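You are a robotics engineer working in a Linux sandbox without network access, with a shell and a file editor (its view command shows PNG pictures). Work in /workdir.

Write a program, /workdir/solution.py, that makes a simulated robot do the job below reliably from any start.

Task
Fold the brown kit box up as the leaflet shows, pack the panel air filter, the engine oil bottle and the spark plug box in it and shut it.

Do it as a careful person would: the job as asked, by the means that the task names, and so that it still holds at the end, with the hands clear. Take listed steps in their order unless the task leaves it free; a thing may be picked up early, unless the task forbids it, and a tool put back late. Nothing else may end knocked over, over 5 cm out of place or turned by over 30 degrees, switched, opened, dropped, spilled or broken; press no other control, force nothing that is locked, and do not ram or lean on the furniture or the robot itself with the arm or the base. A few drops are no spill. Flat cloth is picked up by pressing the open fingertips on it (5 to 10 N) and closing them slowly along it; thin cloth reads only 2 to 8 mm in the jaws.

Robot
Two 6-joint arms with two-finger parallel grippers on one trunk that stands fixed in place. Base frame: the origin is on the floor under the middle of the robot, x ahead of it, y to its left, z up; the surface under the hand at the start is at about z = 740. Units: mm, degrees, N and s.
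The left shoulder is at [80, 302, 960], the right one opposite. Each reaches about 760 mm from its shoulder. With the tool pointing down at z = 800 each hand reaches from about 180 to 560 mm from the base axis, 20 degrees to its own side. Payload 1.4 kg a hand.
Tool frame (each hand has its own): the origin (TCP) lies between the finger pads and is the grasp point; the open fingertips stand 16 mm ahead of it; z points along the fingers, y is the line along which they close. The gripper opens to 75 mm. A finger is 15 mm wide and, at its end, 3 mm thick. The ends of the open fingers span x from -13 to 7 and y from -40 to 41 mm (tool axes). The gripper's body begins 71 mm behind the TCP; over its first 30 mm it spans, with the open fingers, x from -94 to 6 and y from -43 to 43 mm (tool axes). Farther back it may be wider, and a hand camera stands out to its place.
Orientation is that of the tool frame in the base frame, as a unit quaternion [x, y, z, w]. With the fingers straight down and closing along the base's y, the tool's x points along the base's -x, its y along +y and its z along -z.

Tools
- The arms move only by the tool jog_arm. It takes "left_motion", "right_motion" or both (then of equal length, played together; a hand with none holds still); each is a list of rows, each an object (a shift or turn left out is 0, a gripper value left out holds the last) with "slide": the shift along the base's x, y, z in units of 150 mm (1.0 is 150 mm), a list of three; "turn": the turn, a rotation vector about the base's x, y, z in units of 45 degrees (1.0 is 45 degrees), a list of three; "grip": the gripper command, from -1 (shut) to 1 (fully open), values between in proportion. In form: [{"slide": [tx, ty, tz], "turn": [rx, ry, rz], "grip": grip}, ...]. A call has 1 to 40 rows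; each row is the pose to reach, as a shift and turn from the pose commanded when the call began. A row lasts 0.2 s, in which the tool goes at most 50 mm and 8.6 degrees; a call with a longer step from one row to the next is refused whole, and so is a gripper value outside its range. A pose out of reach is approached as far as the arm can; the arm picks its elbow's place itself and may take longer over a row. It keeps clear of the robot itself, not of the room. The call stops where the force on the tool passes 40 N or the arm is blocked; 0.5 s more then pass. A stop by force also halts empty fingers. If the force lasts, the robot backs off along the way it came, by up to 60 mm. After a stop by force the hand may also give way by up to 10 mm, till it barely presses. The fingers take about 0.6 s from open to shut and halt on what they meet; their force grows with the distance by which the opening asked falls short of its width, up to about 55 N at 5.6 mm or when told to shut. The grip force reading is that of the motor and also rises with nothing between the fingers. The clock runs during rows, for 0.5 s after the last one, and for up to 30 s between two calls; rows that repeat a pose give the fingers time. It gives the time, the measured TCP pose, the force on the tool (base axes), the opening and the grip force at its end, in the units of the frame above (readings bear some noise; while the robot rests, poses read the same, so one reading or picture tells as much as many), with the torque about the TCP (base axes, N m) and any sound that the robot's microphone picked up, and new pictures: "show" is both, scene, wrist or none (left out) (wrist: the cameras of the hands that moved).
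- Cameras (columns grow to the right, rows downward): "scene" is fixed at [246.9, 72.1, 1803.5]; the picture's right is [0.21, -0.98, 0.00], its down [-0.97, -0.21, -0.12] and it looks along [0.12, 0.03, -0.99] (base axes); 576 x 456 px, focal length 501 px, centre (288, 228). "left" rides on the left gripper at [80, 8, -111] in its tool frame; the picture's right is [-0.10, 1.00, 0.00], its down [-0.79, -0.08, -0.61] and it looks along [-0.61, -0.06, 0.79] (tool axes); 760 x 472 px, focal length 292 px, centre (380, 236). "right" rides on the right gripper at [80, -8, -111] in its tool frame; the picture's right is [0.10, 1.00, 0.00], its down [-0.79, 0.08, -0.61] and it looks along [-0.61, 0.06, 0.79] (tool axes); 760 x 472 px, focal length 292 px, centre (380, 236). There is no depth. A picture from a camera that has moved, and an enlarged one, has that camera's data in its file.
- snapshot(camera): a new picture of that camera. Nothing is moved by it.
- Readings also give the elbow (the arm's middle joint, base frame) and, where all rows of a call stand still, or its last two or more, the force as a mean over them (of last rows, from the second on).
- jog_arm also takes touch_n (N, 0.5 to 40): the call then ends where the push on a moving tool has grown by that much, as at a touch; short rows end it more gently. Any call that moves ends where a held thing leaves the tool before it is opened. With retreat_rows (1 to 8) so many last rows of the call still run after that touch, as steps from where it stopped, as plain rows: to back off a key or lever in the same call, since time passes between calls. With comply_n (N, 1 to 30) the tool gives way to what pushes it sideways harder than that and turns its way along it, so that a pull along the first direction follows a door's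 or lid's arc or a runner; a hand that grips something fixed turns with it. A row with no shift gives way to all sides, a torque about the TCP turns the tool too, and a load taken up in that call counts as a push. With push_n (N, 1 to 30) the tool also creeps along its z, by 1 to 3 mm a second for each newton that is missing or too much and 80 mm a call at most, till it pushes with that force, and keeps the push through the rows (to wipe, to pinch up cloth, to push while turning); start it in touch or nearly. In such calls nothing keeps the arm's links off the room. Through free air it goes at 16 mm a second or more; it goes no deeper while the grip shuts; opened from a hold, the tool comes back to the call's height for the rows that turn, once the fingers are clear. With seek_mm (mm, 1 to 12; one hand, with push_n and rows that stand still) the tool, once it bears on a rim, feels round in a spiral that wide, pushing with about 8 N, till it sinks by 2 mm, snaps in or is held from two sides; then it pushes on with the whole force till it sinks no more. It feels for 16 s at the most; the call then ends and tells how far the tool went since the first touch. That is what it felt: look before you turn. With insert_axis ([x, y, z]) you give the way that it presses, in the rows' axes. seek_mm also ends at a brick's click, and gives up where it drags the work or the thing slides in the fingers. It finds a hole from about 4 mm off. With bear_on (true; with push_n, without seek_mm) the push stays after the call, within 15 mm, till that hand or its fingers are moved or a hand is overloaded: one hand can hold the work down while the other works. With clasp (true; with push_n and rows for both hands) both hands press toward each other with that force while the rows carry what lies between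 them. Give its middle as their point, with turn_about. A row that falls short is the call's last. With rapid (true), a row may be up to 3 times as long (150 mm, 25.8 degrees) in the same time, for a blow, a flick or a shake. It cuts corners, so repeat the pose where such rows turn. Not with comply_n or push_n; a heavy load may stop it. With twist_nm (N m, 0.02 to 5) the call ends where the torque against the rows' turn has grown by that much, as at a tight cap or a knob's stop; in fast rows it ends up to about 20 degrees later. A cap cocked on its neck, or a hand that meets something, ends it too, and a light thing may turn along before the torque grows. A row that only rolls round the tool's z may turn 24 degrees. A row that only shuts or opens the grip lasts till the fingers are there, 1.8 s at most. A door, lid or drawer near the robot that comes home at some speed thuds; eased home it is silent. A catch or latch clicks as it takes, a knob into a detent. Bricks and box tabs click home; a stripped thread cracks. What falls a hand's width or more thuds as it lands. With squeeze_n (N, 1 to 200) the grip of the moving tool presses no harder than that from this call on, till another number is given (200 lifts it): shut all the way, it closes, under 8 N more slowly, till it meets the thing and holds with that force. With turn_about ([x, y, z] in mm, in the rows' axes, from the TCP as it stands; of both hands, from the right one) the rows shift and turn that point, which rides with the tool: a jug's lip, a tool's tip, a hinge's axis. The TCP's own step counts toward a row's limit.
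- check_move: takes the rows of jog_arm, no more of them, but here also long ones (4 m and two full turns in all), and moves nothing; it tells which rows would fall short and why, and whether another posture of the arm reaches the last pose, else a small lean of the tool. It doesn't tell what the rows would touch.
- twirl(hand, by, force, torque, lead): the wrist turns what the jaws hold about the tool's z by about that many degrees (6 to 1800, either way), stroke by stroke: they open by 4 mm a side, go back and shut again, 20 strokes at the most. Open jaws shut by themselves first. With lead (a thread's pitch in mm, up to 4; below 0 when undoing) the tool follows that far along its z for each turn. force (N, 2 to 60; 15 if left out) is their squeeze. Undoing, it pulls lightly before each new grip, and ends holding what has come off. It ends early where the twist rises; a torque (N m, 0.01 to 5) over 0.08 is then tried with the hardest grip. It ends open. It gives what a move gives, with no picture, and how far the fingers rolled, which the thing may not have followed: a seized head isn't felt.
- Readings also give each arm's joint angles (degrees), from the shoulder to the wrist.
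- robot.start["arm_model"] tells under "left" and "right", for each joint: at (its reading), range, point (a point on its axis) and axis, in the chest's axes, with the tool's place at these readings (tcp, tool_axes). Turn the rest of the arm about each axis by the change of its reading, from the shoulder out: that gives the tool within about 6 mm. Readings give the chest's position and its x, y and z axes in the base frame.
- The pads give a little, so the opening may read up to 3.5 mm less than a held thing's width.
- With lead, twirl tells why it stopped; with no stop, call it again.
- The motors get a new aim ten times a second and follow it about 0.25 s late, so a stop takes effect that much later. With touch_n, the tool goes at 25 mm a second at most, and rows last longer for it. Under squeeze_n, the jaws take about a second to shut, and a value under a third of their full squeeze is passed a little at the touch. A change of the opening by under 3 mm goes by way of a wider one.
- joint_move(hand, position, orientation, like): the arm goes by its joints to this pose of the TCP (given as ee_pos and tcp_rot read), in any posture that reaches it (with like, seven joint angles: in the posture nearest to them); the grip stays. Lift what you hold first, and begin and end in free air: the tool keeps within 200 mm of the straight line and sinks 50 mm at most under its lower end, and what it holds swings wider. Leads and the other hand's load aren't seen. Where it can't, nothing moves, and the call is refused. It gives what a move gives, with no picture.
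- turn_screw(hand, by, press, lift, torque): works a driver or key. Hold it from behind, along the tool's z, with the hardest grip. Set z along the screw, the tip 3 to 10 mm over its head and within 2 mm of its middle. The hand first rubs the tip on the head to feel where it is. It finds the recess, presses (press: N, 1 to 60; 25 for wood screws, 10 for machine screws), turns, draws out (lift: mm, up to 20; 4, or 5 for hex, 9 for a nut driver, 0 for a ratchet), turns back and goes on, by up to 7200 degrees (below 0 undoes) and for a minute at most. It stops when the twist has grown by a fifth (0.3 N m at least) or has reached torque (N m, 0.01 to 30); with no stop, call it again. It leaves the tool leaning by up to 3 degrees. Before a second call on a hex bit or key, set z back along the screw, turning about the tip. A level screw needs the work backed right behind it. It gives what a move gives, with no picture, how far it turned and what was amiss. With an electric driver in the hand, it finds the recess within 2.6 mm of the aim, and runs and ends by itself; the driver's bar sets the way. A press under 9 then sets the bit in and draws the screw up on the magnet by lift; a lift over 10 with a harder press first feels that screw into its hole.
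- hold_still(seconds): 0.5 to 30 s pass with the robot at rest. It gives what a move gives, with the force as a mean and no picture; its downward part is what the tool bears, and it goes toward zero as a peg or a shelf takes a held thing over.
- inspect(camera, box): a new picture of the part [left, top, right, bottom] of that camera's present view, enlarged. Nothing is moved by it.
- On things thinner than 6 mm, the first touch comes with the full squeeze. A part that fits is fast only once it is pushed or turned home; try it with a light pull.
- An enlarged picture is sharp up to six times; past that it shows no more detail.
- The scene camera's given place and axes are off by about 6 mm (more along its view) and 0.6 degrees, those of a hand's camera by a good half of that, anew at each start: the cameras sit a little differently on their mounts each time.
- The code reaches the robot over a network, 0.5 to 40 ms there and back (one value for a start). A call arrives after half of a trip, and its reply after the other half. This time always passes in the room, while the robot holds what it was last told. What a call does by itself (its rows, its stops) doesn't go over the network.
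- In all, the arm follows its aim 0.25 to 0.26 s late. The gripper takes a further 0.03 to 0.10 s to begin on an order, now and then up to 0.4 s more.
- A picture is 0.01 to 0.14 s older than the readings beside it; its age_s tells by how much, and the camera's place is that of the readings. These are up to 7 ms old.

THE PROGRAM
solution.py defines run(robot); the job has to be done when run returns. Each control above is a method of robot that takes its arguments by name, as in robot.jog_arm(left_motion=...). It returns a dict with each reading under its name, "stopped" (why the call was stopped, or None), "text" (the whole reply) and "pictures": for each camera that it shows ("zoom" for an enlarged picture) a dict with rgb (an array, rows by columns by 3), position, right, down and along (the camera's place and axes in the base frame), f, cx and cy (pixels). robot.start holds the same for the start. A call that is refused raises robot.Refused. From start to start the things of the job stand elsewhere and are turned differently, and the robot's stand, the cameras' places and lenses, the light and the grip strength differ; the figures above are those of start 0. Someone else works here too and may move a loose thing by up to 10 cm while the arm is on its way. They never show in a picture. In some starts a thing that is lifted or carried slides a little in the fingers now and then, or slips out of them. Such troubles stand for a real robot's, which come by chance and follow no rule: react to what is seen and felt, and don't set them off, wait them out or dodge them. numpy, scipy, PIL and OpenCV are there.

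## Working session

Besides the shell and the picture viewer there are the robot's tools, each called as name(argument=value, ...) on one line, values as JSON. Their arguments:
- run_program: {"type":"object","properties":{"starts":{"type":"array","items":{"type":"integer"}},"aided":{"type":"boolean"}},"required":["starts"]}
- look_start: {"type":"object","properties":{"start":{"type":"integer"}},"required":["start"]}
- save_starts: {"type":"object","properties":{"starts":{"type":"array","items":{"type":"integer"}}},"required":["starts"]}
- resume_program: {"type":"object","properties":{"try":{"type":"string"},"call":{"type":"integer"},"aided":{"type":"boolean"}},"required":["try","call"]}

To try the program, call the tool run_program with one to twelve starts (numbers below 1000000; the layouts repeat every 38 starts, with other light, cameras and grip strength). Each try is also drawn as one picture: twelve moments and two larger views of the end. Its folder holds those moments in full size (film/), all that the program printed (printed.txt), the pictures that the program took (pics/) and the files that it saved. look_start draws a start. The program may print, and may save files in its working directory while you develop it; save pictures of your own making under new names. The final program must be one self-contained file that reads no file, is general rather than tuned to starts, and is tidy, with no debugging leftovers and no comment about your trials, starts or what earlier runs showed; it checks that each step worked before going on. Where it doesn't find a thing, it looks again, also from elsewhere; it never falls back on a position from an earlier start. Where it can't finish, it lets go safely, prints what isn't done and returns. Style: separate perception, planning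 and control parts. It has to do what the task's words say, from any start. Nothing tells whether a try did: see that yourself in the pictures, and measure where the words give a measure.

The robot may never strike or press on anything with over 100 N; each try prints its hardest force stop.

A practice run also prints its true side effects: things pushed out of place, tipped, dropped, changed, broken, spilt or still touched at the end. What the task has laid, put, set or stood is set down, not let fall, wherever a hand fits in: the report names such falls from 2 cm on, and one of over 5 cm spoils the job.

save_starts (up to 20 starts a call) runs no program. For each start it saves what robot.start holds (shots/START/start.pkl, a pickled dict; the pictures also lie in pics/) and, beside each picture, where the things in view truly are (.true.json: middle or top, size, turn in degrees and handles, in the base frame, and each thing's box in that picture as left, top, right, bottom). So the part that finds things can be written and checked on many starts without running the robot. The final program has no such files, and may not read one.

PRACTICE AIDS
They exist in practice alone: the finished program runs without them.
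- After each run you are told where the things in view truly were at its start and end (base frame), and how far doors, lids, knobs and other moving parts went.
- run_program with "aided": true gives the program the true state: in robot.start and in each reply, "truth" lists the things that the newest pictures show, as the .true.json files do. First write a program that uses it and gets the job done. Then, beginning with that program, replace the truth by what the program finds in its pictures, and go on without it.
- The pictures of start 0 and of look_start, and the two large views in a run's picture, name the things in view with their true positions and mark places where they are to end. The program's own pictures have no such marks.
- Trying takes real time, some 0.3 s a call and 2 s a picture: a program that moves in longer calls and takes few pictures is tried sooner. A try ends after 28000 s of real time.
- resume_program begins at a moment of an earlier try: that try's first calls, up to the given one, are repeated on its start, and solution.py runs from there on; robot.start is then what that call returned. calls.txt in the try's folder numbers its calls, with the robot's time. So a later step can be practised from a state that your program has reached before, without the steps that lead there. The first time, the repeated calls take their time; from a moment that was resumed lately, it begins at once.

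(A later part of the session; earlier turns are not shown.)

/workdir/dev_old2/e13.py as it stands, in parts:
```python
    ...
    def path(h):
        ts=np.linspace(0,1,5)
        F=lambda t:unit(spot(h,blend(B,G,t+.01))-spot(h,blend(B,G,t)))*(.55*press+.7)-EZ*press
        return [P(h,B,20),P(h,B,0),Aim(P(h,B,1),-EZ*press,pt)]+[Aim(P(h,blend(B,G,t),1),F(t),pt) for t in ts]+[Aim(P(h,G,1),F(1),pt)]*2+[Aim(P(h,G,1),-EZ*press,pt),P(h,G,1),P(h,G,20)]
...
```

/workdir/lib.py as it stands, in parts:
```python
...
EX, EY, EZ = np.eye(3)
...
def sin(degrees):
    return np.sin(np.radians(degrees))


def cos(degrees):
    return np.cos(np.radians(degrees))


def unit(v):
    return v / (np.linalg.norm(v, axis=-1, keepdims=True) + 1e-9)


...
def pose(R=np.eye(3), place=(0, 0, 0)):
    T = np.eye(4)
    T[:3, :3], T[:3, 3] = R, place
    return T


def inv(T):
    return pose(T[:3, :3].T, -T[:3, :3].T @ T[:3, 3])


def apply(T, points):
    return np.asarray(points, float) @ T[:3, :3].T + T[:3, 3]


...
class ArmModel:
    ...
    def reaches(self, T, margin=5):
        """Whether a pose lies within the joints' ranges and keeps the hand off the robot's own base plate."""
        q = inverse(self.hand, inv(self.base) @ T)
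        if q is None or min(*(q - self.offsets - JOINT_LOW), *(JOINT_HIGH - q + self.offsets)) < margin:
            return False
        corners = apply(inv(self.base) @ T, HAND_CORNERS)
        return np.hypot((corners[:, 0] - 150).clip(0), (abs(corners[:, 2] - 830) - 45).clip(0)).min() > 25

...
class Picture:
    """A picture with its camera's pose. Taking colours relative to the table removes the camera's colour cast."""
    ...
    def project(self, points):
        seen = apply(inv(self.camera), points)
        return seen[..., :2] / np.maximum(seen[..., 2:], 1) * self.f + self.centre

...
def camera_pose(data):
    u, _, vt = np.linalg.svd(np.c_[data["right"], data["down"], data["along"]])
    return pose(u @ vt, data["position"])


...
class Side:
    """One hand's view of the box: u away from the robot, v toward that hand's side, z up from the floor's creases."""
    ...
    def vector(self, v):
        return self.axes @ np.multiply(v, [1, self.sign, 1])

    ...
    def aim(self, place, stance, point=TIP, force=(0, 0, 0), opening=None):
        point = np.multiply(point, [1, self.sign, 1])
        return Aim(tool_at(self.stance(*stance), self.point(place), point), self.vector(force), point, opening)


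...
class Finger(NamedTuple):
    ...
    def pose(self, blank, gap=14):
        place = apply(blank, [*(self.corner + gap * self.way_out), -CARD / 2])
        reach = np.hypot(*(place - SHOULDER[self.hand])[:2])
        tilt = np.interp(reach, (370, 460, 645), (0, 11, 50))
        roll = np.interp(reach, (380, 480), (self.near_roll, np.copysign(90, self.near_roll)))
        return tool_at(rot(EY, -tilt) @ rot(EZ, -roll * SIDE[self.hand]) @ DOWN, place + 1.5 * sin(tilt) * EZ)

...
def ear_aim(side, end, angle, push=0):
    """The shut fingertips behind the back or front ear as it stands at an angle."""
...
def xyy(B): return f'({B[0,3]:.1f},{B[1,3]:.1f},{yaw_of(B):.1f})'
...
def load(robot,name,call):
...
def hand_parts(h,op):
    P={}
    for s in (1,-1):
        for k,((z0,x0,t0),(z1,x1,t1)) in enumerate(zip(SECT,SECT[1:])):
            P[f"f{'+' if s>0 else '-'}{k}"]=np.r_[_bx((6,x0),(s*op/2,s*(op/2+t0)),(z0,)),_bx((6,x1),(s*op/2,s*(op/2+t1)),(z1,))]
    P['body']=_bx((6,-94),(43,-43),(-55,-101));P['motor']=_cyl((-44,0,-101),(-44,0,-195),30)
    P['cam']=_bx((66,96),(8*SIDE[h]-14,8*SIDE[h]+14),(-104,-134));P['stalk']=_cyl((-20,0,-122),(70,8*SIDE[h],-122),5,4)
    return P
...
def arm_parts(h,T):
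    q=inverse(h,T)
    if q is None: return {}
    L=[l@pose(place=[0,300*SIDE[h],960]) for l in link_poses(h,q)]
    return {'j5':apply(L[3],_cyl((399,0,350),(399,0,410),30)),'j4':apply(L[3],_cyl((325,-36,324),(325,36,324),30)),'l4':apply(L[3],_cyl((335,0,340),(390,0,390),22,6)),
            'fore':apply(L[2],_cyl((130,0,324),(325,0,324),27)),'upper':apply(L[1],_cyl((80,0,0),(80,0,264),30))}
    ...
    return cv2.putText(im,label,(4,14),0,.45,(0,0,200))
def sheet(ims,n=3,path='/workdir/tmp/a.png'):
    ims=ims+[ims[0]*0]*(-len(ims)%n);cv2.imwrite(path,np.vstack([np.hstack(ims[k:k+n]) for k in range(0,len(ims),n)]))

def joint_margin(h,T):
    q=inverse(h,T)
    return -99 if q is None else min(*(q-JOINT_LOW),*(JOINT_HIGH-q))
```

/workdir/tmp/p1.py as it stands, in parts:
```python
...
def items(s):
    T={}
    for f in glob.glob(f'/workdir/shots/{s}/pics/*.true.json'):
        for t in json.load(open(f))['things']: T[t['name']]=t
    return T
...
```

```bash
cd /workdir; cat tmp/p1.py | head -30; cat dev/fake_extra.py; sed -n 1,45p src/d_see.py
```

```text
# offline plan check on all layouts: parking and sliding
import sys;sys.path.insert(0,'/workdir')
from lib import *
import json,glob
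def items(s):
    T={}
    for f in glob.glob(f'/workdir/shots/{s}/pics/*.true.json'):
        for t in json.load(open(f))['things']: T[t['name']]=t
    return T
class Wd: pass
def world(s):
    st=pickle.load(open(f'/workdir/shots/{s}/start.pkl','rb'));T=items(s);b=T['brown kit box'];W=Wd()
    W.box=planar(*b['centre'][:2],b['yaw'],741.4)
    W.parts={p:Sighting(0,planar(*T[p.name]['centre'][:2],T[p.name]['yaw'],740),np.array(T[p.name]['size'])) for p in PARTS if p.name in T}
    pics=[Picture(d,camera_pose(d)) for n,d in st['pictures'].items()]
    things=[apply(W.box,at_height(OUTLINE))]+[x.corners() for x in W.parts.values()]
    W.table=map_table(pics[:1],things);W.table|=footprint(GRID[W.table])&(GRID[...,0]<560)
    W.bench=plan_bench(W.table);W.M={h:ArmModel(h,pose()) for h in HANDS};return W
if __name__=='__main__':
  ims=[]
  for s in range(38):
    W=world(s);o=f'{s} {xyy(W.box)} bench {W.bench.crosswise[0,3]:.0f} ';t=time.time()
    im=np.uint8(np.dstack([W.table*150,W.table*150+busy_cells(W.box,W.bench)*60,footprint(apply(W.box,at_height(OUTLINE)))*150]))
    for p in sorted(W.parts,key=lambda p:W.parts[p].pose[0,3]):
        im[footprint(W.parts[p].corners())]=(0,0,255)
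        if (footprint(W.parts[p].corners())&busy_cells(W.box,W.bench)).any():
            tk=taken_cells(W,p);pl=plan_parking(W.M,W.parts[p],tk)
            if pl is None: o+=f"[{p.name[:3]} pull {plan_pull(W.M,W.parts[p]) is not None}]";continue
            W.parts[p]=W.parts[p]._replace(pose=pl[3]);o+=f'[{p.name[:3]} {on_grid(distance_from(tk),pl[3][:2,3])[0]:.0f}]';im[footprint(W.parts[p].corners())]=(0,255,255)
    ims.append(cv2.putText(np.ascontiguousarray(im.transpose(1,0,2)[::-1,::-1][30:260,30:370]),str(s),(5,25),0,.9,(255,255,255),2))
# ======================================================================================================
# Perception: pictures, the flat blank, the parts and the table
# ======================================================================================================

# Ranges of log(red / green), of log(blue / green) and of their sum, counted from the table's own colour.
TINTS = {"table": ((-0.25, 0.25), (-0.16, 0.2), (-9, 9)),
         "card": ((0.42, 0.95), (-0.7, -0.13), (0.08, 9)),
         "white": ((0.25, 0.65), (-0.12, 0.2), (-9, 9)),
         "panel air filter": ((1.0, 9), (-1.2, 0), (0.4, 9)),
         "engine oil bottle": ((-9, 0.05), (-1.2, -0.19), (-9, 9)),
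         "spark plug box": ((0.3, 1.1), (-9, -0.4), (-9, 0))}
CELL = 4.0
GRID = np.dstack(np.meshgrid(np.arange(-150, 1100, CELL), np.arange(-800, 800, CELL)))


class Picture:
    """A picture with its camera's pose. Taking colours relative to the table removes the camera's colour cast."""

    def __init__(self, data, camera):
        self.camera, self.f, self.centre = camera, data["f"], np.array([data["cx"], data["cy"]]) - 0.5
        self.light = np.log(cv2.GaussianBlur(data["rgb"].astype("f4"), (0, 0), 0.7) + 4)
        chroma = self.light[..., ::2] - self.light[..., 1:2]
        teal = (chroma[..., 0] < -0.15) & (abs(chroma[..., 1]) < 0.3) & (self.light[..., 1] > 4.2)
        chroma -= np.median(chroma[teal], axis=0) if teal.mean() > 0.02 else np.float32([-0.42, -0.03])
        self.tint = np.dstack([chroma, chroma.sum(2)])
        self.masks = {}

    def mask(self, name):
        if name not in self.masks:
            low, high = np.transpose(TINTS[name])
            self.masks[name] = ((cv2.inRange(self.tint, low, high) > 0) & (self.light.max(2) > 3.7)).astype("f4")
        return self.masks[name]

    def project(self, points):
        seen = apply(inv(self.camera), points)
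        return seen[..., :2] / np.maximum(seen[..., 2:], 1) * self.f + self.centre

    def on_plane(self, pixels, z):
        rays = at_height((pixels - self.centre) / self.f, 1) @ self.camera[:3, :3].T
        return self.camera[:3, 3] + rays * (z - self.camera[2, 3]) / np.minimum(rays[..., 2:], -1e-3)

    def scale(self, points):
        """Pixels per mm at these points."""
        return self.f / np.maximum(apply(inv(self.camera), points)[..., 2], 30)
```

```bash
cd /workdir; cat > tmp/e1.py <<'E'
import sys;sys.path.insert(0,'/workdir');sys.path.insert(0,'/workdir/tmp')
from lib import *
import builtins
ims=[]
for s in range(38):
    st=pickle.load(open(f'/workdir/shots/{s}/start.pkl','rb'));d=st['pictures']['scene'];p=Picture(d,camera_pose(d))
    X,Y=np.meshgrid(np.arange(1000,100,-7.),np.arange(750,-750,-7.),indexing='ij')
    uv=p.project(np.dstack([X,Y,X*0+740])).astype('f4')
    im=cv2.remap(d['rgb'],uv[...,0],uv[...,1],cv2.INTER_LINEAR)
    for x,y in ((380,-500),(420,-420),(420,420),(420,0)): cv2.circle(im,(int((750-y)/7),int((1000-x)/7)),2,(255,0,0),-1)
    ims.append(cv2.putText(im,str(s),(2,120),0,.5,(255,255,0),1))
ims+=[ims[0]*0]*2
cv2.imwrite('/workdir/tmp/sheet.png',np.vstack([np.hstack(ims[i:i+5]) for i in range(0,40,5)])[...,::-1])
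E
python3 tmp/e1.py
```

```text
(no output)
```

View /workdir/tmp/sheet.png

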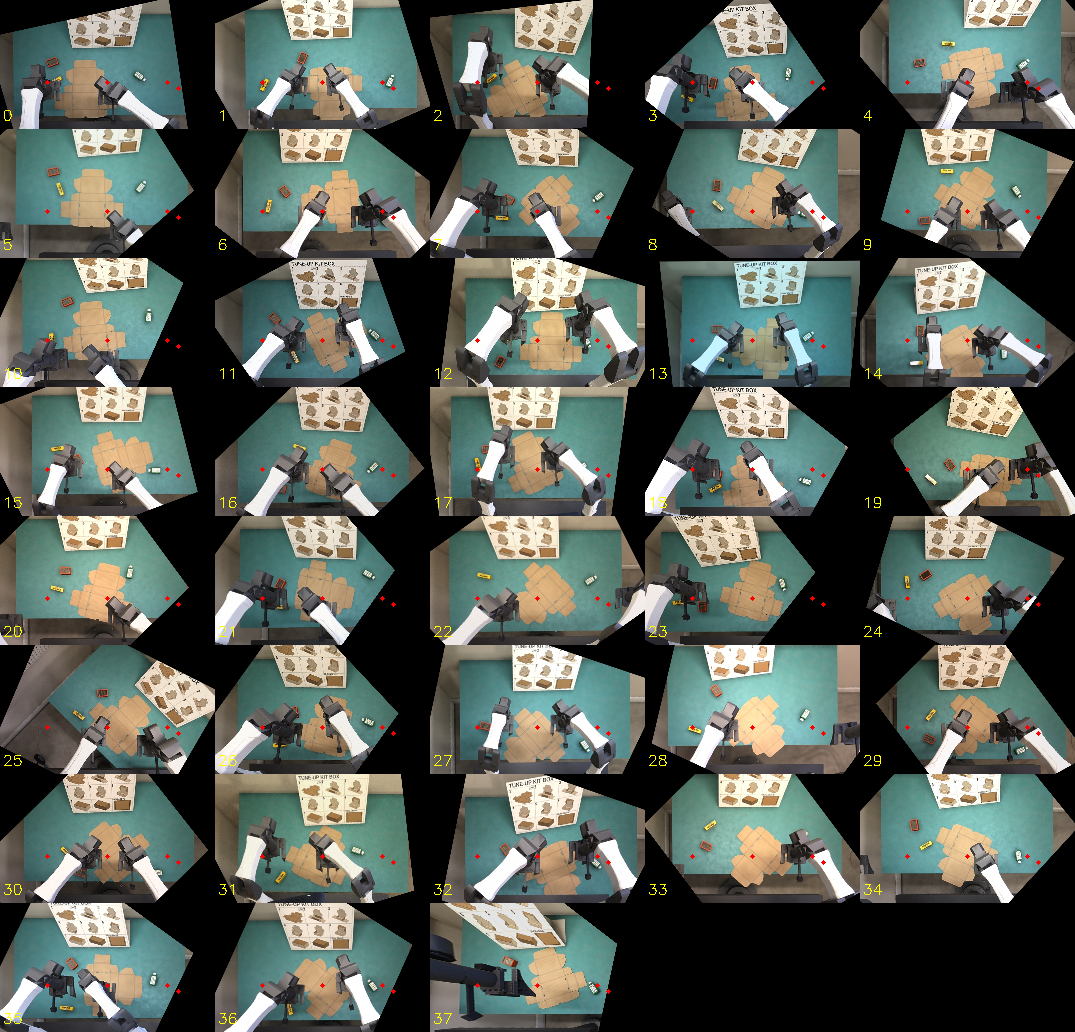

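```bash
cd /workdir; cat > tmp/e2.py <<'E'
import sys;sys.path.insert(0,'/workdir');sys.path.insert(0,'/workdir/tmp')
from lib import *
import lib,builtins
pr=builtins.print
W=load(None,'087_start25',198);M=W.arms.model['right']
n=unit(np.array([-.73,.68,0]));n=unit(n*cos(15)+EZ*sin(15));p0=np.array([440-12,-510-3,740])
def cl(T):
    C={k:apply(T,v) for k,v in hand_parts('right',0).items()};C.update({k:apply(M.base,v) for k,v in arm_parts('right',inv(M.base)@T).items()})
    d={k:((v-p0)@n).min() for k,v in C.items()};k=min(d,key=d.get);z={k:v[:,2].min()-740 for k,v in C.items() if k[0]!='f'};kz=min(z,key=z.get)
    return f'{k} {d[k]:.0f} low {kz} {z[kz]:.0f} margin {joint_margin("right",inv(M.base)@T):.0f} reach {M.reaches(T)} ymin {min(v[:,1].min() for v in C.values()):.0f}'
S=Side(W.box,'right');pr(xyy(W.box))
pr('contact',cl(S.aim((-16,315,18),(20,52),(3,0,16)).T))
pr('now',cl(S.aim((-20,300,8),(20,58),(3,0,16)).T))
for u in (-20,-45):
  for st in ((20,58,0),(35,58,0),(45,58,0),(20,58,-15),(20,58,-25),(20,58,15)):
    pr(u,st,cl(S.aim((u,300,8),st,(3,0,16)).T))
S=Side(W.bench.facing,'right')
for u,st in ((0,(15,58)),(-20,(15,58)),(0,(25,58)),(-20,(25,58))):pr('side',u,st,cl(S.aim((u,240,10),st).T))
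pr('ear',cl(pose(place=S.vector((0,30,0)))@ear_aim(S,1,-25).T))
S=Side(W.bench.crosswise,'right');pr('pry',cl(S.aim((-20,290,0),(0,5.5),(0,20,16)).T))
E
python3 tmp/e2.py
```

```text
(405.7,2.4,-175.7)
contact j5 -7 low body 26 margin 34 reach True ymin -524
now j5 -8 low body 8 margin 29 reach True ymin -520
-20 (20, 58, 0) j5 -8 low body 8 margin 29 reach True ymin -520
-20 (35, 58, 0) j5 32 low body 3 margin 25 reach True ymin -516
-20 (45, 58, 0) body 65 low body -2 margin 26 reach True ymin -503
-20 (20, 58, -15) j5 28 low body 8 margin 29 reach True ymin -514
-20 (20, 58, -25) j5 60 low body 8 margin 32 reach True ymin -502
-20 (20, 58, 15) j5 -35 low body 8 margin 24 reach True ymin -512
-45 (20, 58, 0) j5 8 low body 8 margin 29 reach True ymin -524
-45 (35, 58, 0) j5 46 low body 3 margin 25 reach True ymin -521
-45 (45, 58, 0) body 81 low body -2 margin 25 reach True ymin -509
-45 (20, 58, -15) j5 43 low body 8 margin 29 reach True ymin -519
-45 (20, 58, -25) j5 74 low body 8 margin 31 reach True ymin -507
-45 (20, 58, 15) j5 -18 low body 8 margin 26 reach True ymin -516
side 0 (15, 58) j5 21 low body 10 margin 29 reach True ymin -449
side -20 (15, 58) j5 35 low body 10 margin 29 reach True ymin -450
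side 0 (25, 58) j5 52 low body 8 margin 29 reach True ymin -445
side -20 (25, 58) j5 65 low body 8 margin 29 reach True ymin -447
ear j5 22 low body 24 margin 34 reach True ymin -352
pry body 106 low body 70 margin 52 reach True ymin -331
```

```bash
cd /workdir; ./dt 087_start18 125 176 | grep -v "rest\|withdraw" | cut -c1-200; ./dt 087_start3 105 150 | grep -v "rest\|withdraw" | cut -c1-200
```

```text
125 carry_part l[368 212 7]F[1 0 -3]o47.5 air[585 264 752]178t4
126 carry_part l[368 212 7]F[0 0 -1]o55.4 
127 carry_part l[367 211 86]F[1 0 1]o55.4 
 find 134 engin cam z 1780 misfit 2.6 err (-11.3,-3.0,-0.6) [88 44 24]
# 134 124s slide the blank between the hands
135 slide_blank SW l[132 120 59]F[3 -2 0]o0.0 
136 slide_blank SW l[131 119 58]F[2 -2 1]o0.0 r[131 120 59]F[4 -2 0]o0.0 
137 slide_blank l[129 120 9]F[0 -1 -1]o0.0 r[129 120 8]F[1 0 -1]o0.0 
138 feel_table l[128 121 1]F[0 0 -2]o0.0 r[129 120 1]F[3 -1 -2]o0.0 
139 feel_table l[129 121 -3]F[1 -2 -5]o0.0 r[130 120 -3]F[-1 0 -7]o0.0 
140 feel_table l[128 121 -4]F[2 -2 -10]o0.0 r[130 120 -3]F[-1 0 -6]o0.0 
141 slide_blank l[184 55 -1]F[1 -1 0]o0.0 r[108 135 -2]F[-6 3 -4]o0.0 x=286 y=8 yaw=-103
142 slide_blank l[129 122 49]F[-2 1 2]o0.0 r[128 120 48]F[-1 0 1]o0.0 x=283
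# 147 140s slide the blank between the hands
148 slide_blank SW l[-77 161 58]F[-2 0 2]o0.0 
149 slide_blank SW l[-77 161 58]F[-1 0 0]o0.0 r[239 98 59]F[3 -4 -1]o0.0 
150 slide_blank l[-77 161 8]F[1 0 -1]o0.0 r[238 99 9]F[0 0 -1]o0.0 
151 feel_table l[-77 161 1]F[1 -1 -1]o0.0 r[238 99 1]F[2 -2 -1]o0.0 
152 feel_table l[-78 161 -2]F[3 -4 -19]o0.0 r[238 99 -3]F[3 -2 -6]o0.0 
 STOP 153 stopped in row 34 (left hand): the force on the tool passed its limit at 43 N (the readings are from after the
153 slide_blank l[125 180 -2]F[-1 0 -8]o0.0 r[165 198 -1]F[3 -1 -1]o0.0 x=360 y=16 yaw=-147
# Trying to slide the blank between the hands: stopped in row 34 (left hand): the force on the tool passed its limit at 43 N (the readings are from after the stop)
# 171 178s slide the blank between the hands
172 slide_blank SW l[161 76 59]F[2 -2 0]o0.0 
173 slide_blank SW l[162 75 59]F[2 -4 0]o0.0 r[-97 239 59]F[4 2 0]o0.0 
174 slide_blank l[160 77 8]F[1 -1 -1]o0.0 r[-99 238 8]F[0 0 -1]o0.0 
175 feel_table l[160 77 1]F[0 -1 -1]o0.0 r[-99 238 1]F[1 -1 -2]o0.0 
176 feel_table l[160 78 -3]F[0 1 -4]o0.0 r[-99 238 -3]F[-3 0 -5]o0.0 
105 slide_blank l[128 123 48]F[1 0 2]o0.0 r[128 122 50]F[2 0 1]o0.0 x=284
# 110 94s slide the blank between the hands
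111 slide_blank SW l[132 120 59]F[4 -2 0]o0.0 
112 slide_blank SW l[132 120 59]F[0 0 0]o0.0 r[131 119 58]F[2 -3 0]o0.0 
113 slide_blank l[127 120 8]F[0 0 -1]o0.0 r[128 121 9]F[0 0 -1]o0.0 
114 feel_table l[127 121 1]F[3 -1 -1]o0.0 r[129 121 2]F[0 0 -2]o0.0 
115 feel_table l[127 121 -4]F[2 0 -4]o0.0 r[129 121 -2]F[2 -2 -6]o0.0 
116 feel_table l[127 121 -4]F[2 -1 -5]o0.0 r[129 121 -2]F[3 -1 -4]o0.0 
117 slide_blank l[137 88 -3]F[4 -2 -1]o0.0 r[118 116 -1]F[-3 5 -1]o0.0 x=291 y=56 yaw=-101
118 slide_blank l[128 123 49]F[-1 1 2]o0.0 r[128 122 48]F[1 0 2]o0.0 
# 123 108s slide the blank between the hands
124 slide_blank SW l[-77 161 58]F[0 -1 -3]o0.0 
125 slide_blank SW l[-77 161 58]F[1 0 -1]o0.0 r[240 98 60]F[3 -3 -1]o0.0 
126 slide_blank l[-78 161 9]F[0 0 -1]o0.0 r[239 99 9]F[1 -1 -1]o0.0 
127 feel_table l[-77 162 1]F[1 1 -2]o0.0 r[238 100 0]F[3 -3 -1]o0.0 
128 feel_table l[-78 161 -3]F[3 -3 -19]o0.0 r[238 100 -2]F[2 1 -6]o0.0 
 STOP 129 stopped in row 33 (left hand): the force on the tool passed its limit at 42 N (the readings are from after the
129 slide_blank l[105 146 -2]F[-1 0 -9]o0.0 r[138 248 -1]F[2 -1 0]o0.0 x=347 y=37 yaw=-142
# Trying to slide the blank between the hands: stopped in row 33 (left hand): the force on the tool passed its limit at 42 N (the readings are from after the stop)
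# 147 141s slide the blank between the hands
148 slide_blank SW l[162 75 59]F[2 -2 -1]o0.0 
149 slide_blank SW l[162 75 58]F[1 -3 -1]o0.0 r[-98 239 58]F[4 1 1]o0.0 
150 slide_blank l[159 76 8]F[1 -1 -1]o0.0 r[-99 238 8]F[0 0 -1]o0.0 
```

```bash
cd /workdir; for r in runs/087_* runs/079_*; do echo -n "$r: "; awk '/roll the/{printf " |%s", substr($6,1,1)} /NOTE.*click/{n=gsub(/click/,"click"); c=n} /STOP/{s=1} /^[0-9]+ (seat_tabs|press_rim|roll_side)/{ if(c) printf " %s:%d", substr($2,1,4), c; if(s) printf " %s:STOP", substr($2,1,4); c=0; s=0} /^[0-9]+ /{if(c) printf " (%s:%d)", $2, c; c=0;s=0}' $r/detail.txt; echo; done; grep -h "NOTE.*click" runs/087_start9/log.txt | head -4
```

```text
runs/087_start0:  |l seat:2 seat:STOP |r seat:2
runs/087_start12:  |l roll:STOP seat:2 seat:STOP |r roll:STOP seat:2
runs/087_start13:  |l seat:2 |r seat:2
runs/087_start18:  |l seat:2 |r seat:2 seat:STOP pres:STOP |r
runs/087_start25:  |l seat:2 seat:STOP |r seat:2 seat:STOP
runs/087_start3:  |l seat:2 seat:STOP pres:STOP |l |r seat:2 seat:STOP
runs/087_start6:  |l |l |l roll:STOP seat:2 seat:STOP |r roll:STOP seat:2
runs/087_start9:  |l seat:2 |r seat:2
runs/079_start0: 
runs/079_start13:  |l (lock_side_wall:2) |r |r |r |r |r |r |r |r |r
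runs/079_start18: 
runs/079_start22: 
runs/079_start25: 
runs/079_start37:  |l |l |l |l |l
runs/079_start4:  |l (lock_side_wall:2) |r (lock_side_wall:2)
runs/079_start6:  |l |r |r |r |r (lock_side_wall:2)
 NOTE 304 heard click, click
 NOTE 334 heard click, click
```

```bash
cd /workdir; grep -n "roll the" runs/087_start18/detail.txt runs/087_start3/detail.txt; awk '/roll the right/{f=1} /pack the/{f=0} f' runs/087_start18/detail.txt | grep -v "rest\|withdraw\|clamp_side" | cut -c1-190 | tail -32; ./dt 087_start6 282 325 | grep -v "rest\|withdraw" | cut -c1-200
```

```text
runs/087_start18/detail.txt:303:# 356 484s roll the left side wall over
runs/087_start18/detail.txt:341:# 394 538s roll the right side wall over
runs/087_start18/detail.txt:366:# Trying to roll the right side wall over: stopped in row 17 (right hand): the force on the tool passed its limit at 41 N (the readings are from after the stop); the commanded pose is now the measured one
runs/087_start3/detail.txt:280:# 330 440s roll the left side wall over
runs/087_start3/detail.txt:314:# Trying to roll the left side wall over: stopped in row 16 (left hand): the force on the tool passed its limit at 43 N (the readings are from after the stop); the commanded pose is now the measured one
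runs/087_start3/detail.txt:328:# 374 506s roll the right side wall over
# 394 538s roll the right side wall over
398 get_under_side_wall SW l[8 88 22]F[0 1 -1]o8.8 r[1 250 60]F[2 0 -2]o0.0 
399 get_under_side_wall l[7 92 23]F[-3 2 -1]o8.8 r[-1 240 10]F[1 0 -1]o0.0 Ro=0 z=751 tilt=6
400 get_under_side_wall l[7 92 23]F[-2 3 0]o8.8 r[1 200 10]F[-2 0 3]o0.0 
401 get_under_side_wall l[5 90 21]F[0 0 -12]o8.8 r[1 200 10]F[-3 -2 2]o0.0 Ro=7 Rt=4 Ri=3 y=-2 z=742 tilt=0
402 roll_side_wall l[5 90 20]F[1 0 -14]o8.8 r[-2 84 103]F[0 -2 2]o0.0 Ro=91 Rt=8 Ri=6
403 roll_side_wall l[5 90 20]F[1 0 -13]o8.8 r[-3 74 88]F[2 -3 -3]o18.3 Rt=30 Ri=13
404 roll_side_wall l[5 90 20]F[0 0 -12]o8.8 r[-2 75 69]F[1 0 -3]o52.1 Rt=59
405 roll_side_wall l[6 91 20]F[-1 2 -14]o8.8 r[-2 74 49]F[4 -2 -6]o56.1 Rt=81 Ri=22 RFe=104
406 roll_side_wall l[6 91 20]F[0 1 -15]o8.8 r[0 74 41]F[3 -1 -4]o48.4 Rt=73 Ri=47 RFe=101
407 roll_side_wall l[6 91 20]F[2 -1 -13]o8.8 r[4 80 30]F[1 0 -5]o29.0 RBe=94 Rt=94 Ri=53 RFe=92
408 roll_side_wall l[6 91 20]F[2 -2 -12]o8.8 r[4 85 30]F[-1 0 -2]o17.2 Rt=82 Ri=82
409 seat_tabs l[6 92 20]F[2 -1 -12]o8.8 r[3 87 30]F[1 -1 -3]o8.8 RBe=90 Rt=69 Ri=111 RFe=90 y=0
410 seat_tabs l[5 92 20]F[1 -2 -12]o8.8 r[3 88 33]F[-4 2 5]o8.8 
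411 seat_tabs l[5 92 20]F[1 -1 -11]o8.8 r[3 88 33]F[-3 3 5]o8.8 
# NOTE 412 heard click, click
 STOP 412 stopped in row 7 (right hand): the force on the tool passed its limit at 40 N (the readings are from after the
412 seat_tabs l[8 91 22]F[0 0 -1]o8.8 r[4 89 26]F[6 -1 -16]o9.0 Rt=81 Ri=99
413 seat_tabs l[8 91 22]F[1 -1 -3]o8.8 r[5 89 28]F[0 0 0]o20.0 
414 seat_tabs l[8 91 22]F[0 -1 -3]o8.8 r[-8 92 67]F[4 -2 0]o20.0 
 STOP 415 stopped in row 17 (right hand): the force on the tool passed its limit at 41 N (the readings are from after th
415 press_rim l[9 92 22]F[0 0 1]o8.8 r[-8 82 57]F[1 -4 -17]o0.0 Rt=94 Ri=86 x=432
# Trying to roll the right side wall over: stopped in row 17 (right hand): the force on the tool passed its limit at 41 N (the readings are from after the stop); the commanded pose is now th
# true (422.7,-1.5,-89.3) F=85 B=87 lid=-4 LFe=90 LBe=90 Lo=90 Lt=84 Li=95 RFe=90 RBe=90 Ro=90 Rt=94 Ri=86 | err (0.2,-0.6,0.0) Lt=6 Li=-5 Rt=-4 Ri=4 q0.94
283 clamp_back_ear SW r[29 84 104]F[2 -3 0]o0.0 
284 clamp_back_ear r[33 85 29]F[2 -1 -1]o10.0 
285 clamp_back_ear r[32 86 28]F[0 0 0]o2.8 RBe=96
286 clamp_back_ear r[23 86 15]F[-1 0 0]o2.8 B=83 RFe=100 x=426
287 clamp_back_ear r[23 86 15]F[-2 1 0]o2.1 
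288 fsw r[22 86 16]F[1 1 -5]o2.1 B=79
289 right_front_wall SW l[-68 94 103]F[-1 -2 -1]o0.0 r[22 86 16]F[1 -1 -4]o2.1 
290 right_front_wall l[-60 42 30]F[3 -1 -3]o7.1 r[22 86 16]F[2 -1 -5]o2.1 F=82 x=424
291 right_front_wall l[-57 41 31]F[2 0 -1]o2.6 r[22 86 16]F[2 0 -5]o2.1 F=90
292 right_front_wall l[-58 41 30]F[0 0 -1]o39.6 r[22 86 16]F[1 0 -5]o2.1 F=82
293 right_front_wall l[-59 94 103]F[0 0 2]o39.6 r[22 86 16]F[1 -1 -5]o2.1 
294 get_under_side_wall SW l[2 251 60]F[3 1 -2]o39.6 r[22 86 16]F[2 -1 -5]o2.1 
295 get_under_side_wall l[0 239 10]F[0 0 -1]o0.0 r[23 89 30]F[-2 2 1]o2.1 B=72 RBe=70 x=469 y=17 z=748 yaw=-116 tilt=6
296 get_under_side_wall l[-1 199 11]F[-2 -2 3]o0.0 r[23 89 30]F[-1 2 0]o2.1 
297 get_under_side_wall l[0 199 11]F[-2 -1 2]o0.0 r[26 82 17]F[2 -2 -3]o2.2 B=80 RBe=73 x=472 y=20 z=743 tilt=1 air[567 260 750]-141t0
298 roll_side_wall l[-1 81 105]F[-3 0 1]o0.0 r[25 78 17]F[0 -2 -2]o2.2 y=23
299 roll_side_wall l[-4 72 88]F[-1 1 -1]o18.0 r[25 78 16]F[2 -2 -4]o2.2 
300 roll_side_wall l[-6 79 65]F[3 -2 0]o52.2 r[25 78 17]F[2 -3 -3]o2.2 
301 roll_side_wall l[-5 80 45]F[2 -2 -1]o56.2 r[25 80 16]F[-1 0 -2]o2.2 
302 roll_side_wall l[2 76 45]F[6 -4 -12]o48.0 r[25 80 16]F[-2 0 0]o2.3 F=92
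303 roll_side_wall l[3 72 39]F[12 -2 -31]o28.6 r[25 78 15]F[-2 0 -1]o2.3 RBe=71 y=25 z=741 air[569 264 750]-140t0
# Trying to roll the left side wall over: the side wall doesn't give way
# 321 438s turn the box to face the robot
322 carry_box SW r[-71 39 109]F[2 -4 0]o0.0 
323 carry_box r[-69 41 88]F[1 1 0]o60.5 
324 carry_box r[-63 41 29]F[1 0 -2]o60.5 
325 carry_box r[-63 40 29]F[0 -1 -2]o2.5 
```

```bash
cd /workdir; for r in 087_start0 087_start25; do grep -A9 "STOP" runs/$r/detail.txt | grep -A8 "passed its limit" | grep -v rest | cut -c1-170; done; grep -h "Trying to roll the right" runs/087_start18/detail.txt; grep -B3 -A3 STOP runs/087_start12/detail.txt | cut -c1-170 | head -24
```

```text
 STOP 340 stopped in row 7 (left hand): the force on the tool passed its limit at 43 N (the readings are from after the 
340 seat_tabs l[7 89 28]F[3 -1 -13]o9.2 r[27 85 19]F[1 0 -2]o2.0 Li=100 Lt=81 x=423
341 seat_tabs l[-1 92 20]F[2 -1 -2]o20.1 r[27 85 19]F[0 0 0]o2.0 
342 seat_tabs l[-9 91 66]F[1 1 0]o20.1 r[27 85 19]F[0 -1 -1]o2.0 
343 press_rim l[-39 123 119]F[-3 2 0]o0.0 r[27 84 19]F[1 0 -2]o2.0 Lt=93
344 leave l[-39 123 119]F[-2 1 0]o0.0 r[37 83 26]F[-3 2 1]o2.0 RBe=97 x=438 y=-1 z=747 yaw=-91 tilt=2
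345 leave l[-39 123 119]F[-2 1 0]o0.0 r[37 83 26]F[-1 1 1]o36.0 z=741 tilt=0
346 leave l[-39 123 119]F[-2 0 0]o0.0 r[15 78 107]F[-3 2 2]o36.0 Li=86
 STOP 360 stopped in row 7 (left hand): the force on the tool passed its limit at 44 N (the readings are from after the 
360 seat_tabs l[4 89 28]F[6 -1 -14]o9.1 r[27 85 19]F[0 0 -2]o2.1 Lt=80 Li=100
# NOTE 361 hardest press of base, trunk or arm so far 38 N
361 seat_tabs l[5 88 30]F[0 0 -1]o19.9 r[27 85 18]F[0 0 -1]o2.1 
# NOTE 362 hardest press of base, trunk or arm so far 38 N
362 seat_tabs l[-10 92 66]F[4 -1 0]o19.9 r[27 85 18]F[0 -1 -1]o2.1 
# NOTE 363 hardest press of base, trunk or arm so far 38 N
363 press_rim l[-39 122 121]F[-3 2 0]o0.0 r[26 84 18]F[-1 0 -2]o2.1 Lt=89
# NOTE 364 hardest press of base, trunk or arm so far 38 N
--
 STOP 390 stopped in row 7 (right hand): the force on the tool passed its limit at 42 N (the readings are from after the
390 seat_tabs l[6 91 20]F[1 0 0]o8.8 r[3 90 26]F[3 -1 -12]o9.1 Ri=100 Rt=81
# NOTE 391 hardest press of base, trunk or arm so far 38 N
391 seat_tabs l[6 91 20]F[1 -1 -3]o8.8 r[4 89 28]F[0 0 0]o19.9 
# NOTE 392 hardest press of base, trunk or arm so far 38 N
392 seat_tabs l[6 91 20]F[2 -1 -3]o8.8 r[-9 92 66]F[2 -2 0]o19.9 
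# NOTE 393 hardest press of base, trunk or arm so far 38 N
393 press_rim l[6 91 20]F[2 -1 -4]o8.8 r[-38 124 121]F[-2 1 0]o0.0 Rt=93
# NOTE 394 hardest press of base, trunk or arm so far 38 N
# Trying to roll the right side wall over: stopped in row 17 (right hand): the force on the tool passed its limit at 41 N (the readings are from after the stop); the commanded pose is now the measured one
321 roll_side_wall l[-2 75 48]F[3 -2 -4]o56.1 r[23 83 16]F[1 0 -8]o2.1 Li=22 Lt=82 LBe=99
322 roll_side_wall l[-1 75 42]F[0 0 -4]o48.3 r[23 83 16]F[1 0 -7]o2.1 Li=41 Lt=76 LFe=98
323 roll_side_wall l[3 82 29]F[3 -2 -5]o29.4 r[23 83 16]F[3 -2 -10]o2.1 Li=58 Lt=90 LBe=94 LFe=94
 STOP 324 stopped in row 2 (left hand): the held thing left the tool; the commanded pose is now the measured one
324 roll_side_wall l[4 86 31]F[0 -1 0]o15.3 r[26 85 18]F[0 0 -2]o2.1 RBe=97 RFe=102 Li=101 Lt=69 Lo=89 LBe=89 LFe=89 y=1
325 seat_tabs l[3 87 31]F[-1 -1 -2]o8.7 r[25 85 17]F[0 0 -1]o2.1 Li=110 y=-1
326 seat_tabs l[2 88 32]F[-1 0 4]o8.7 r[25 84 17]F[0 1 -2]o2.1 
327 seat_tabs l[2 88 32]F[-1 1 3]o8.7 r[25 84 17]F[0 0 -2]o2.1 
# NOTE 328 heard click, click
 STOP 328 stopped in row 7 (left hand): the force on the tool passed its limit at 48 N (the readings are from after the 
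328 seat_tabs l[3 90 26]F[7 -2 -16]o9.0 r[25 85 17]F[0 0 1]o2.1 Li=99 Lt=81
329 seat_tabs l[-2 92 21]F[2 0 -4]o20.1 r[25 85 17]F[0 0 0]o2.1 
330 seat_tabs l[-8 92 66]F[3 -1 0]o20.1 r[25 85 17]F[1 0 -1]o2.1 
--
351 roll_side_wall l[5 92 19]F[-1 1 -14]o9.0 r[0 74 49]F[1 0 -4]o55.5 Rt=82 Ri=24
352 roll_side_wall l[5 93 20]F[-2 2 -12]o9.0 r[1 74 42]F[3 -2 -3]o48.6 Ro=89 Rt=75 RBe=98 Ri=46 RFe=98
353 roll_side_wall l[5 92 20]F[3 -2 -11]o9.0 r[4 80 30]F[0 1 -6]o27.0 Rt=93 RBe=92 Ri=57 RFe=92
 STOP 354 stopped in row 2 (right hand): the held thing left the tool; the commanded pose is now the measured one
354 roll_side_wall l[6 92 21]F[1 0 -4]o9.0 r[5 84 31]F[-1 0 1]o15.3 Rt=69 RBe=89 Ri=101 RFe=89 x=419 y=3
355 seat_tabs l[6 93 21]F[1 -1 -3]o9.0 r[5 86 31]F[0 0 0]o8.4 Ri=111
356 seat_tabs l[6 91 21]F[1 0 -4]o9.0 r[4 89 34]F[-3 2 5]o8.4 y=1
```

```bash
cd /workdir; ./dt 087_start9 303 310 | cut -c1-150; grep -n "^ *36[012]\b" runs/087_start25/calls.txt | cut -c1-400
```

```text
303 seat_tabs l[3 88 33]F[-2 2 5]o8.8 r[24 83 16]F[2 -1 -7]o2.1 x=412
# NOTE 304 heard click, click
304 seat_tabs l[4 89 19]F[6 -1 -20]o9.2 r[24 83 16]F[2 -2 -7]o2.1 Lt=80 Li=100
305 seat_tabs l[-5 90 10]F[2 -1 -7]o20.1 r[24 83 16]F[1 -1 -6]o2.1 
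306 seat_tabs l[0 88 73]F[3 -3 -1]o20.1 r[24 83 16]F[1 -1 -7]o2.1 
307 press_rim l[-31 121 128]F[0 0 1]o0.0 r[24 83 16]F[1 -1 -7]o2.1 Lt=88
308 leave l[-31 121 129]F[-2 1 0]o0.0 r[25 83 18]F[0 0 0]o2.1 
309 leave l[-31 121 129]F[-1 1 1]o0.0 r[25 84 18]F[2 -1 0]o36.1 
310 leave l[-31 121 129]F[-1 1 1]o0.0 r[0 82 96]F[-2 2 0]o36.1 lid=-4 Li=91
360:360 500.4 s jog_arm
361:361 502.6 s jog_arm
362:362 503.8 s jog_arm
```

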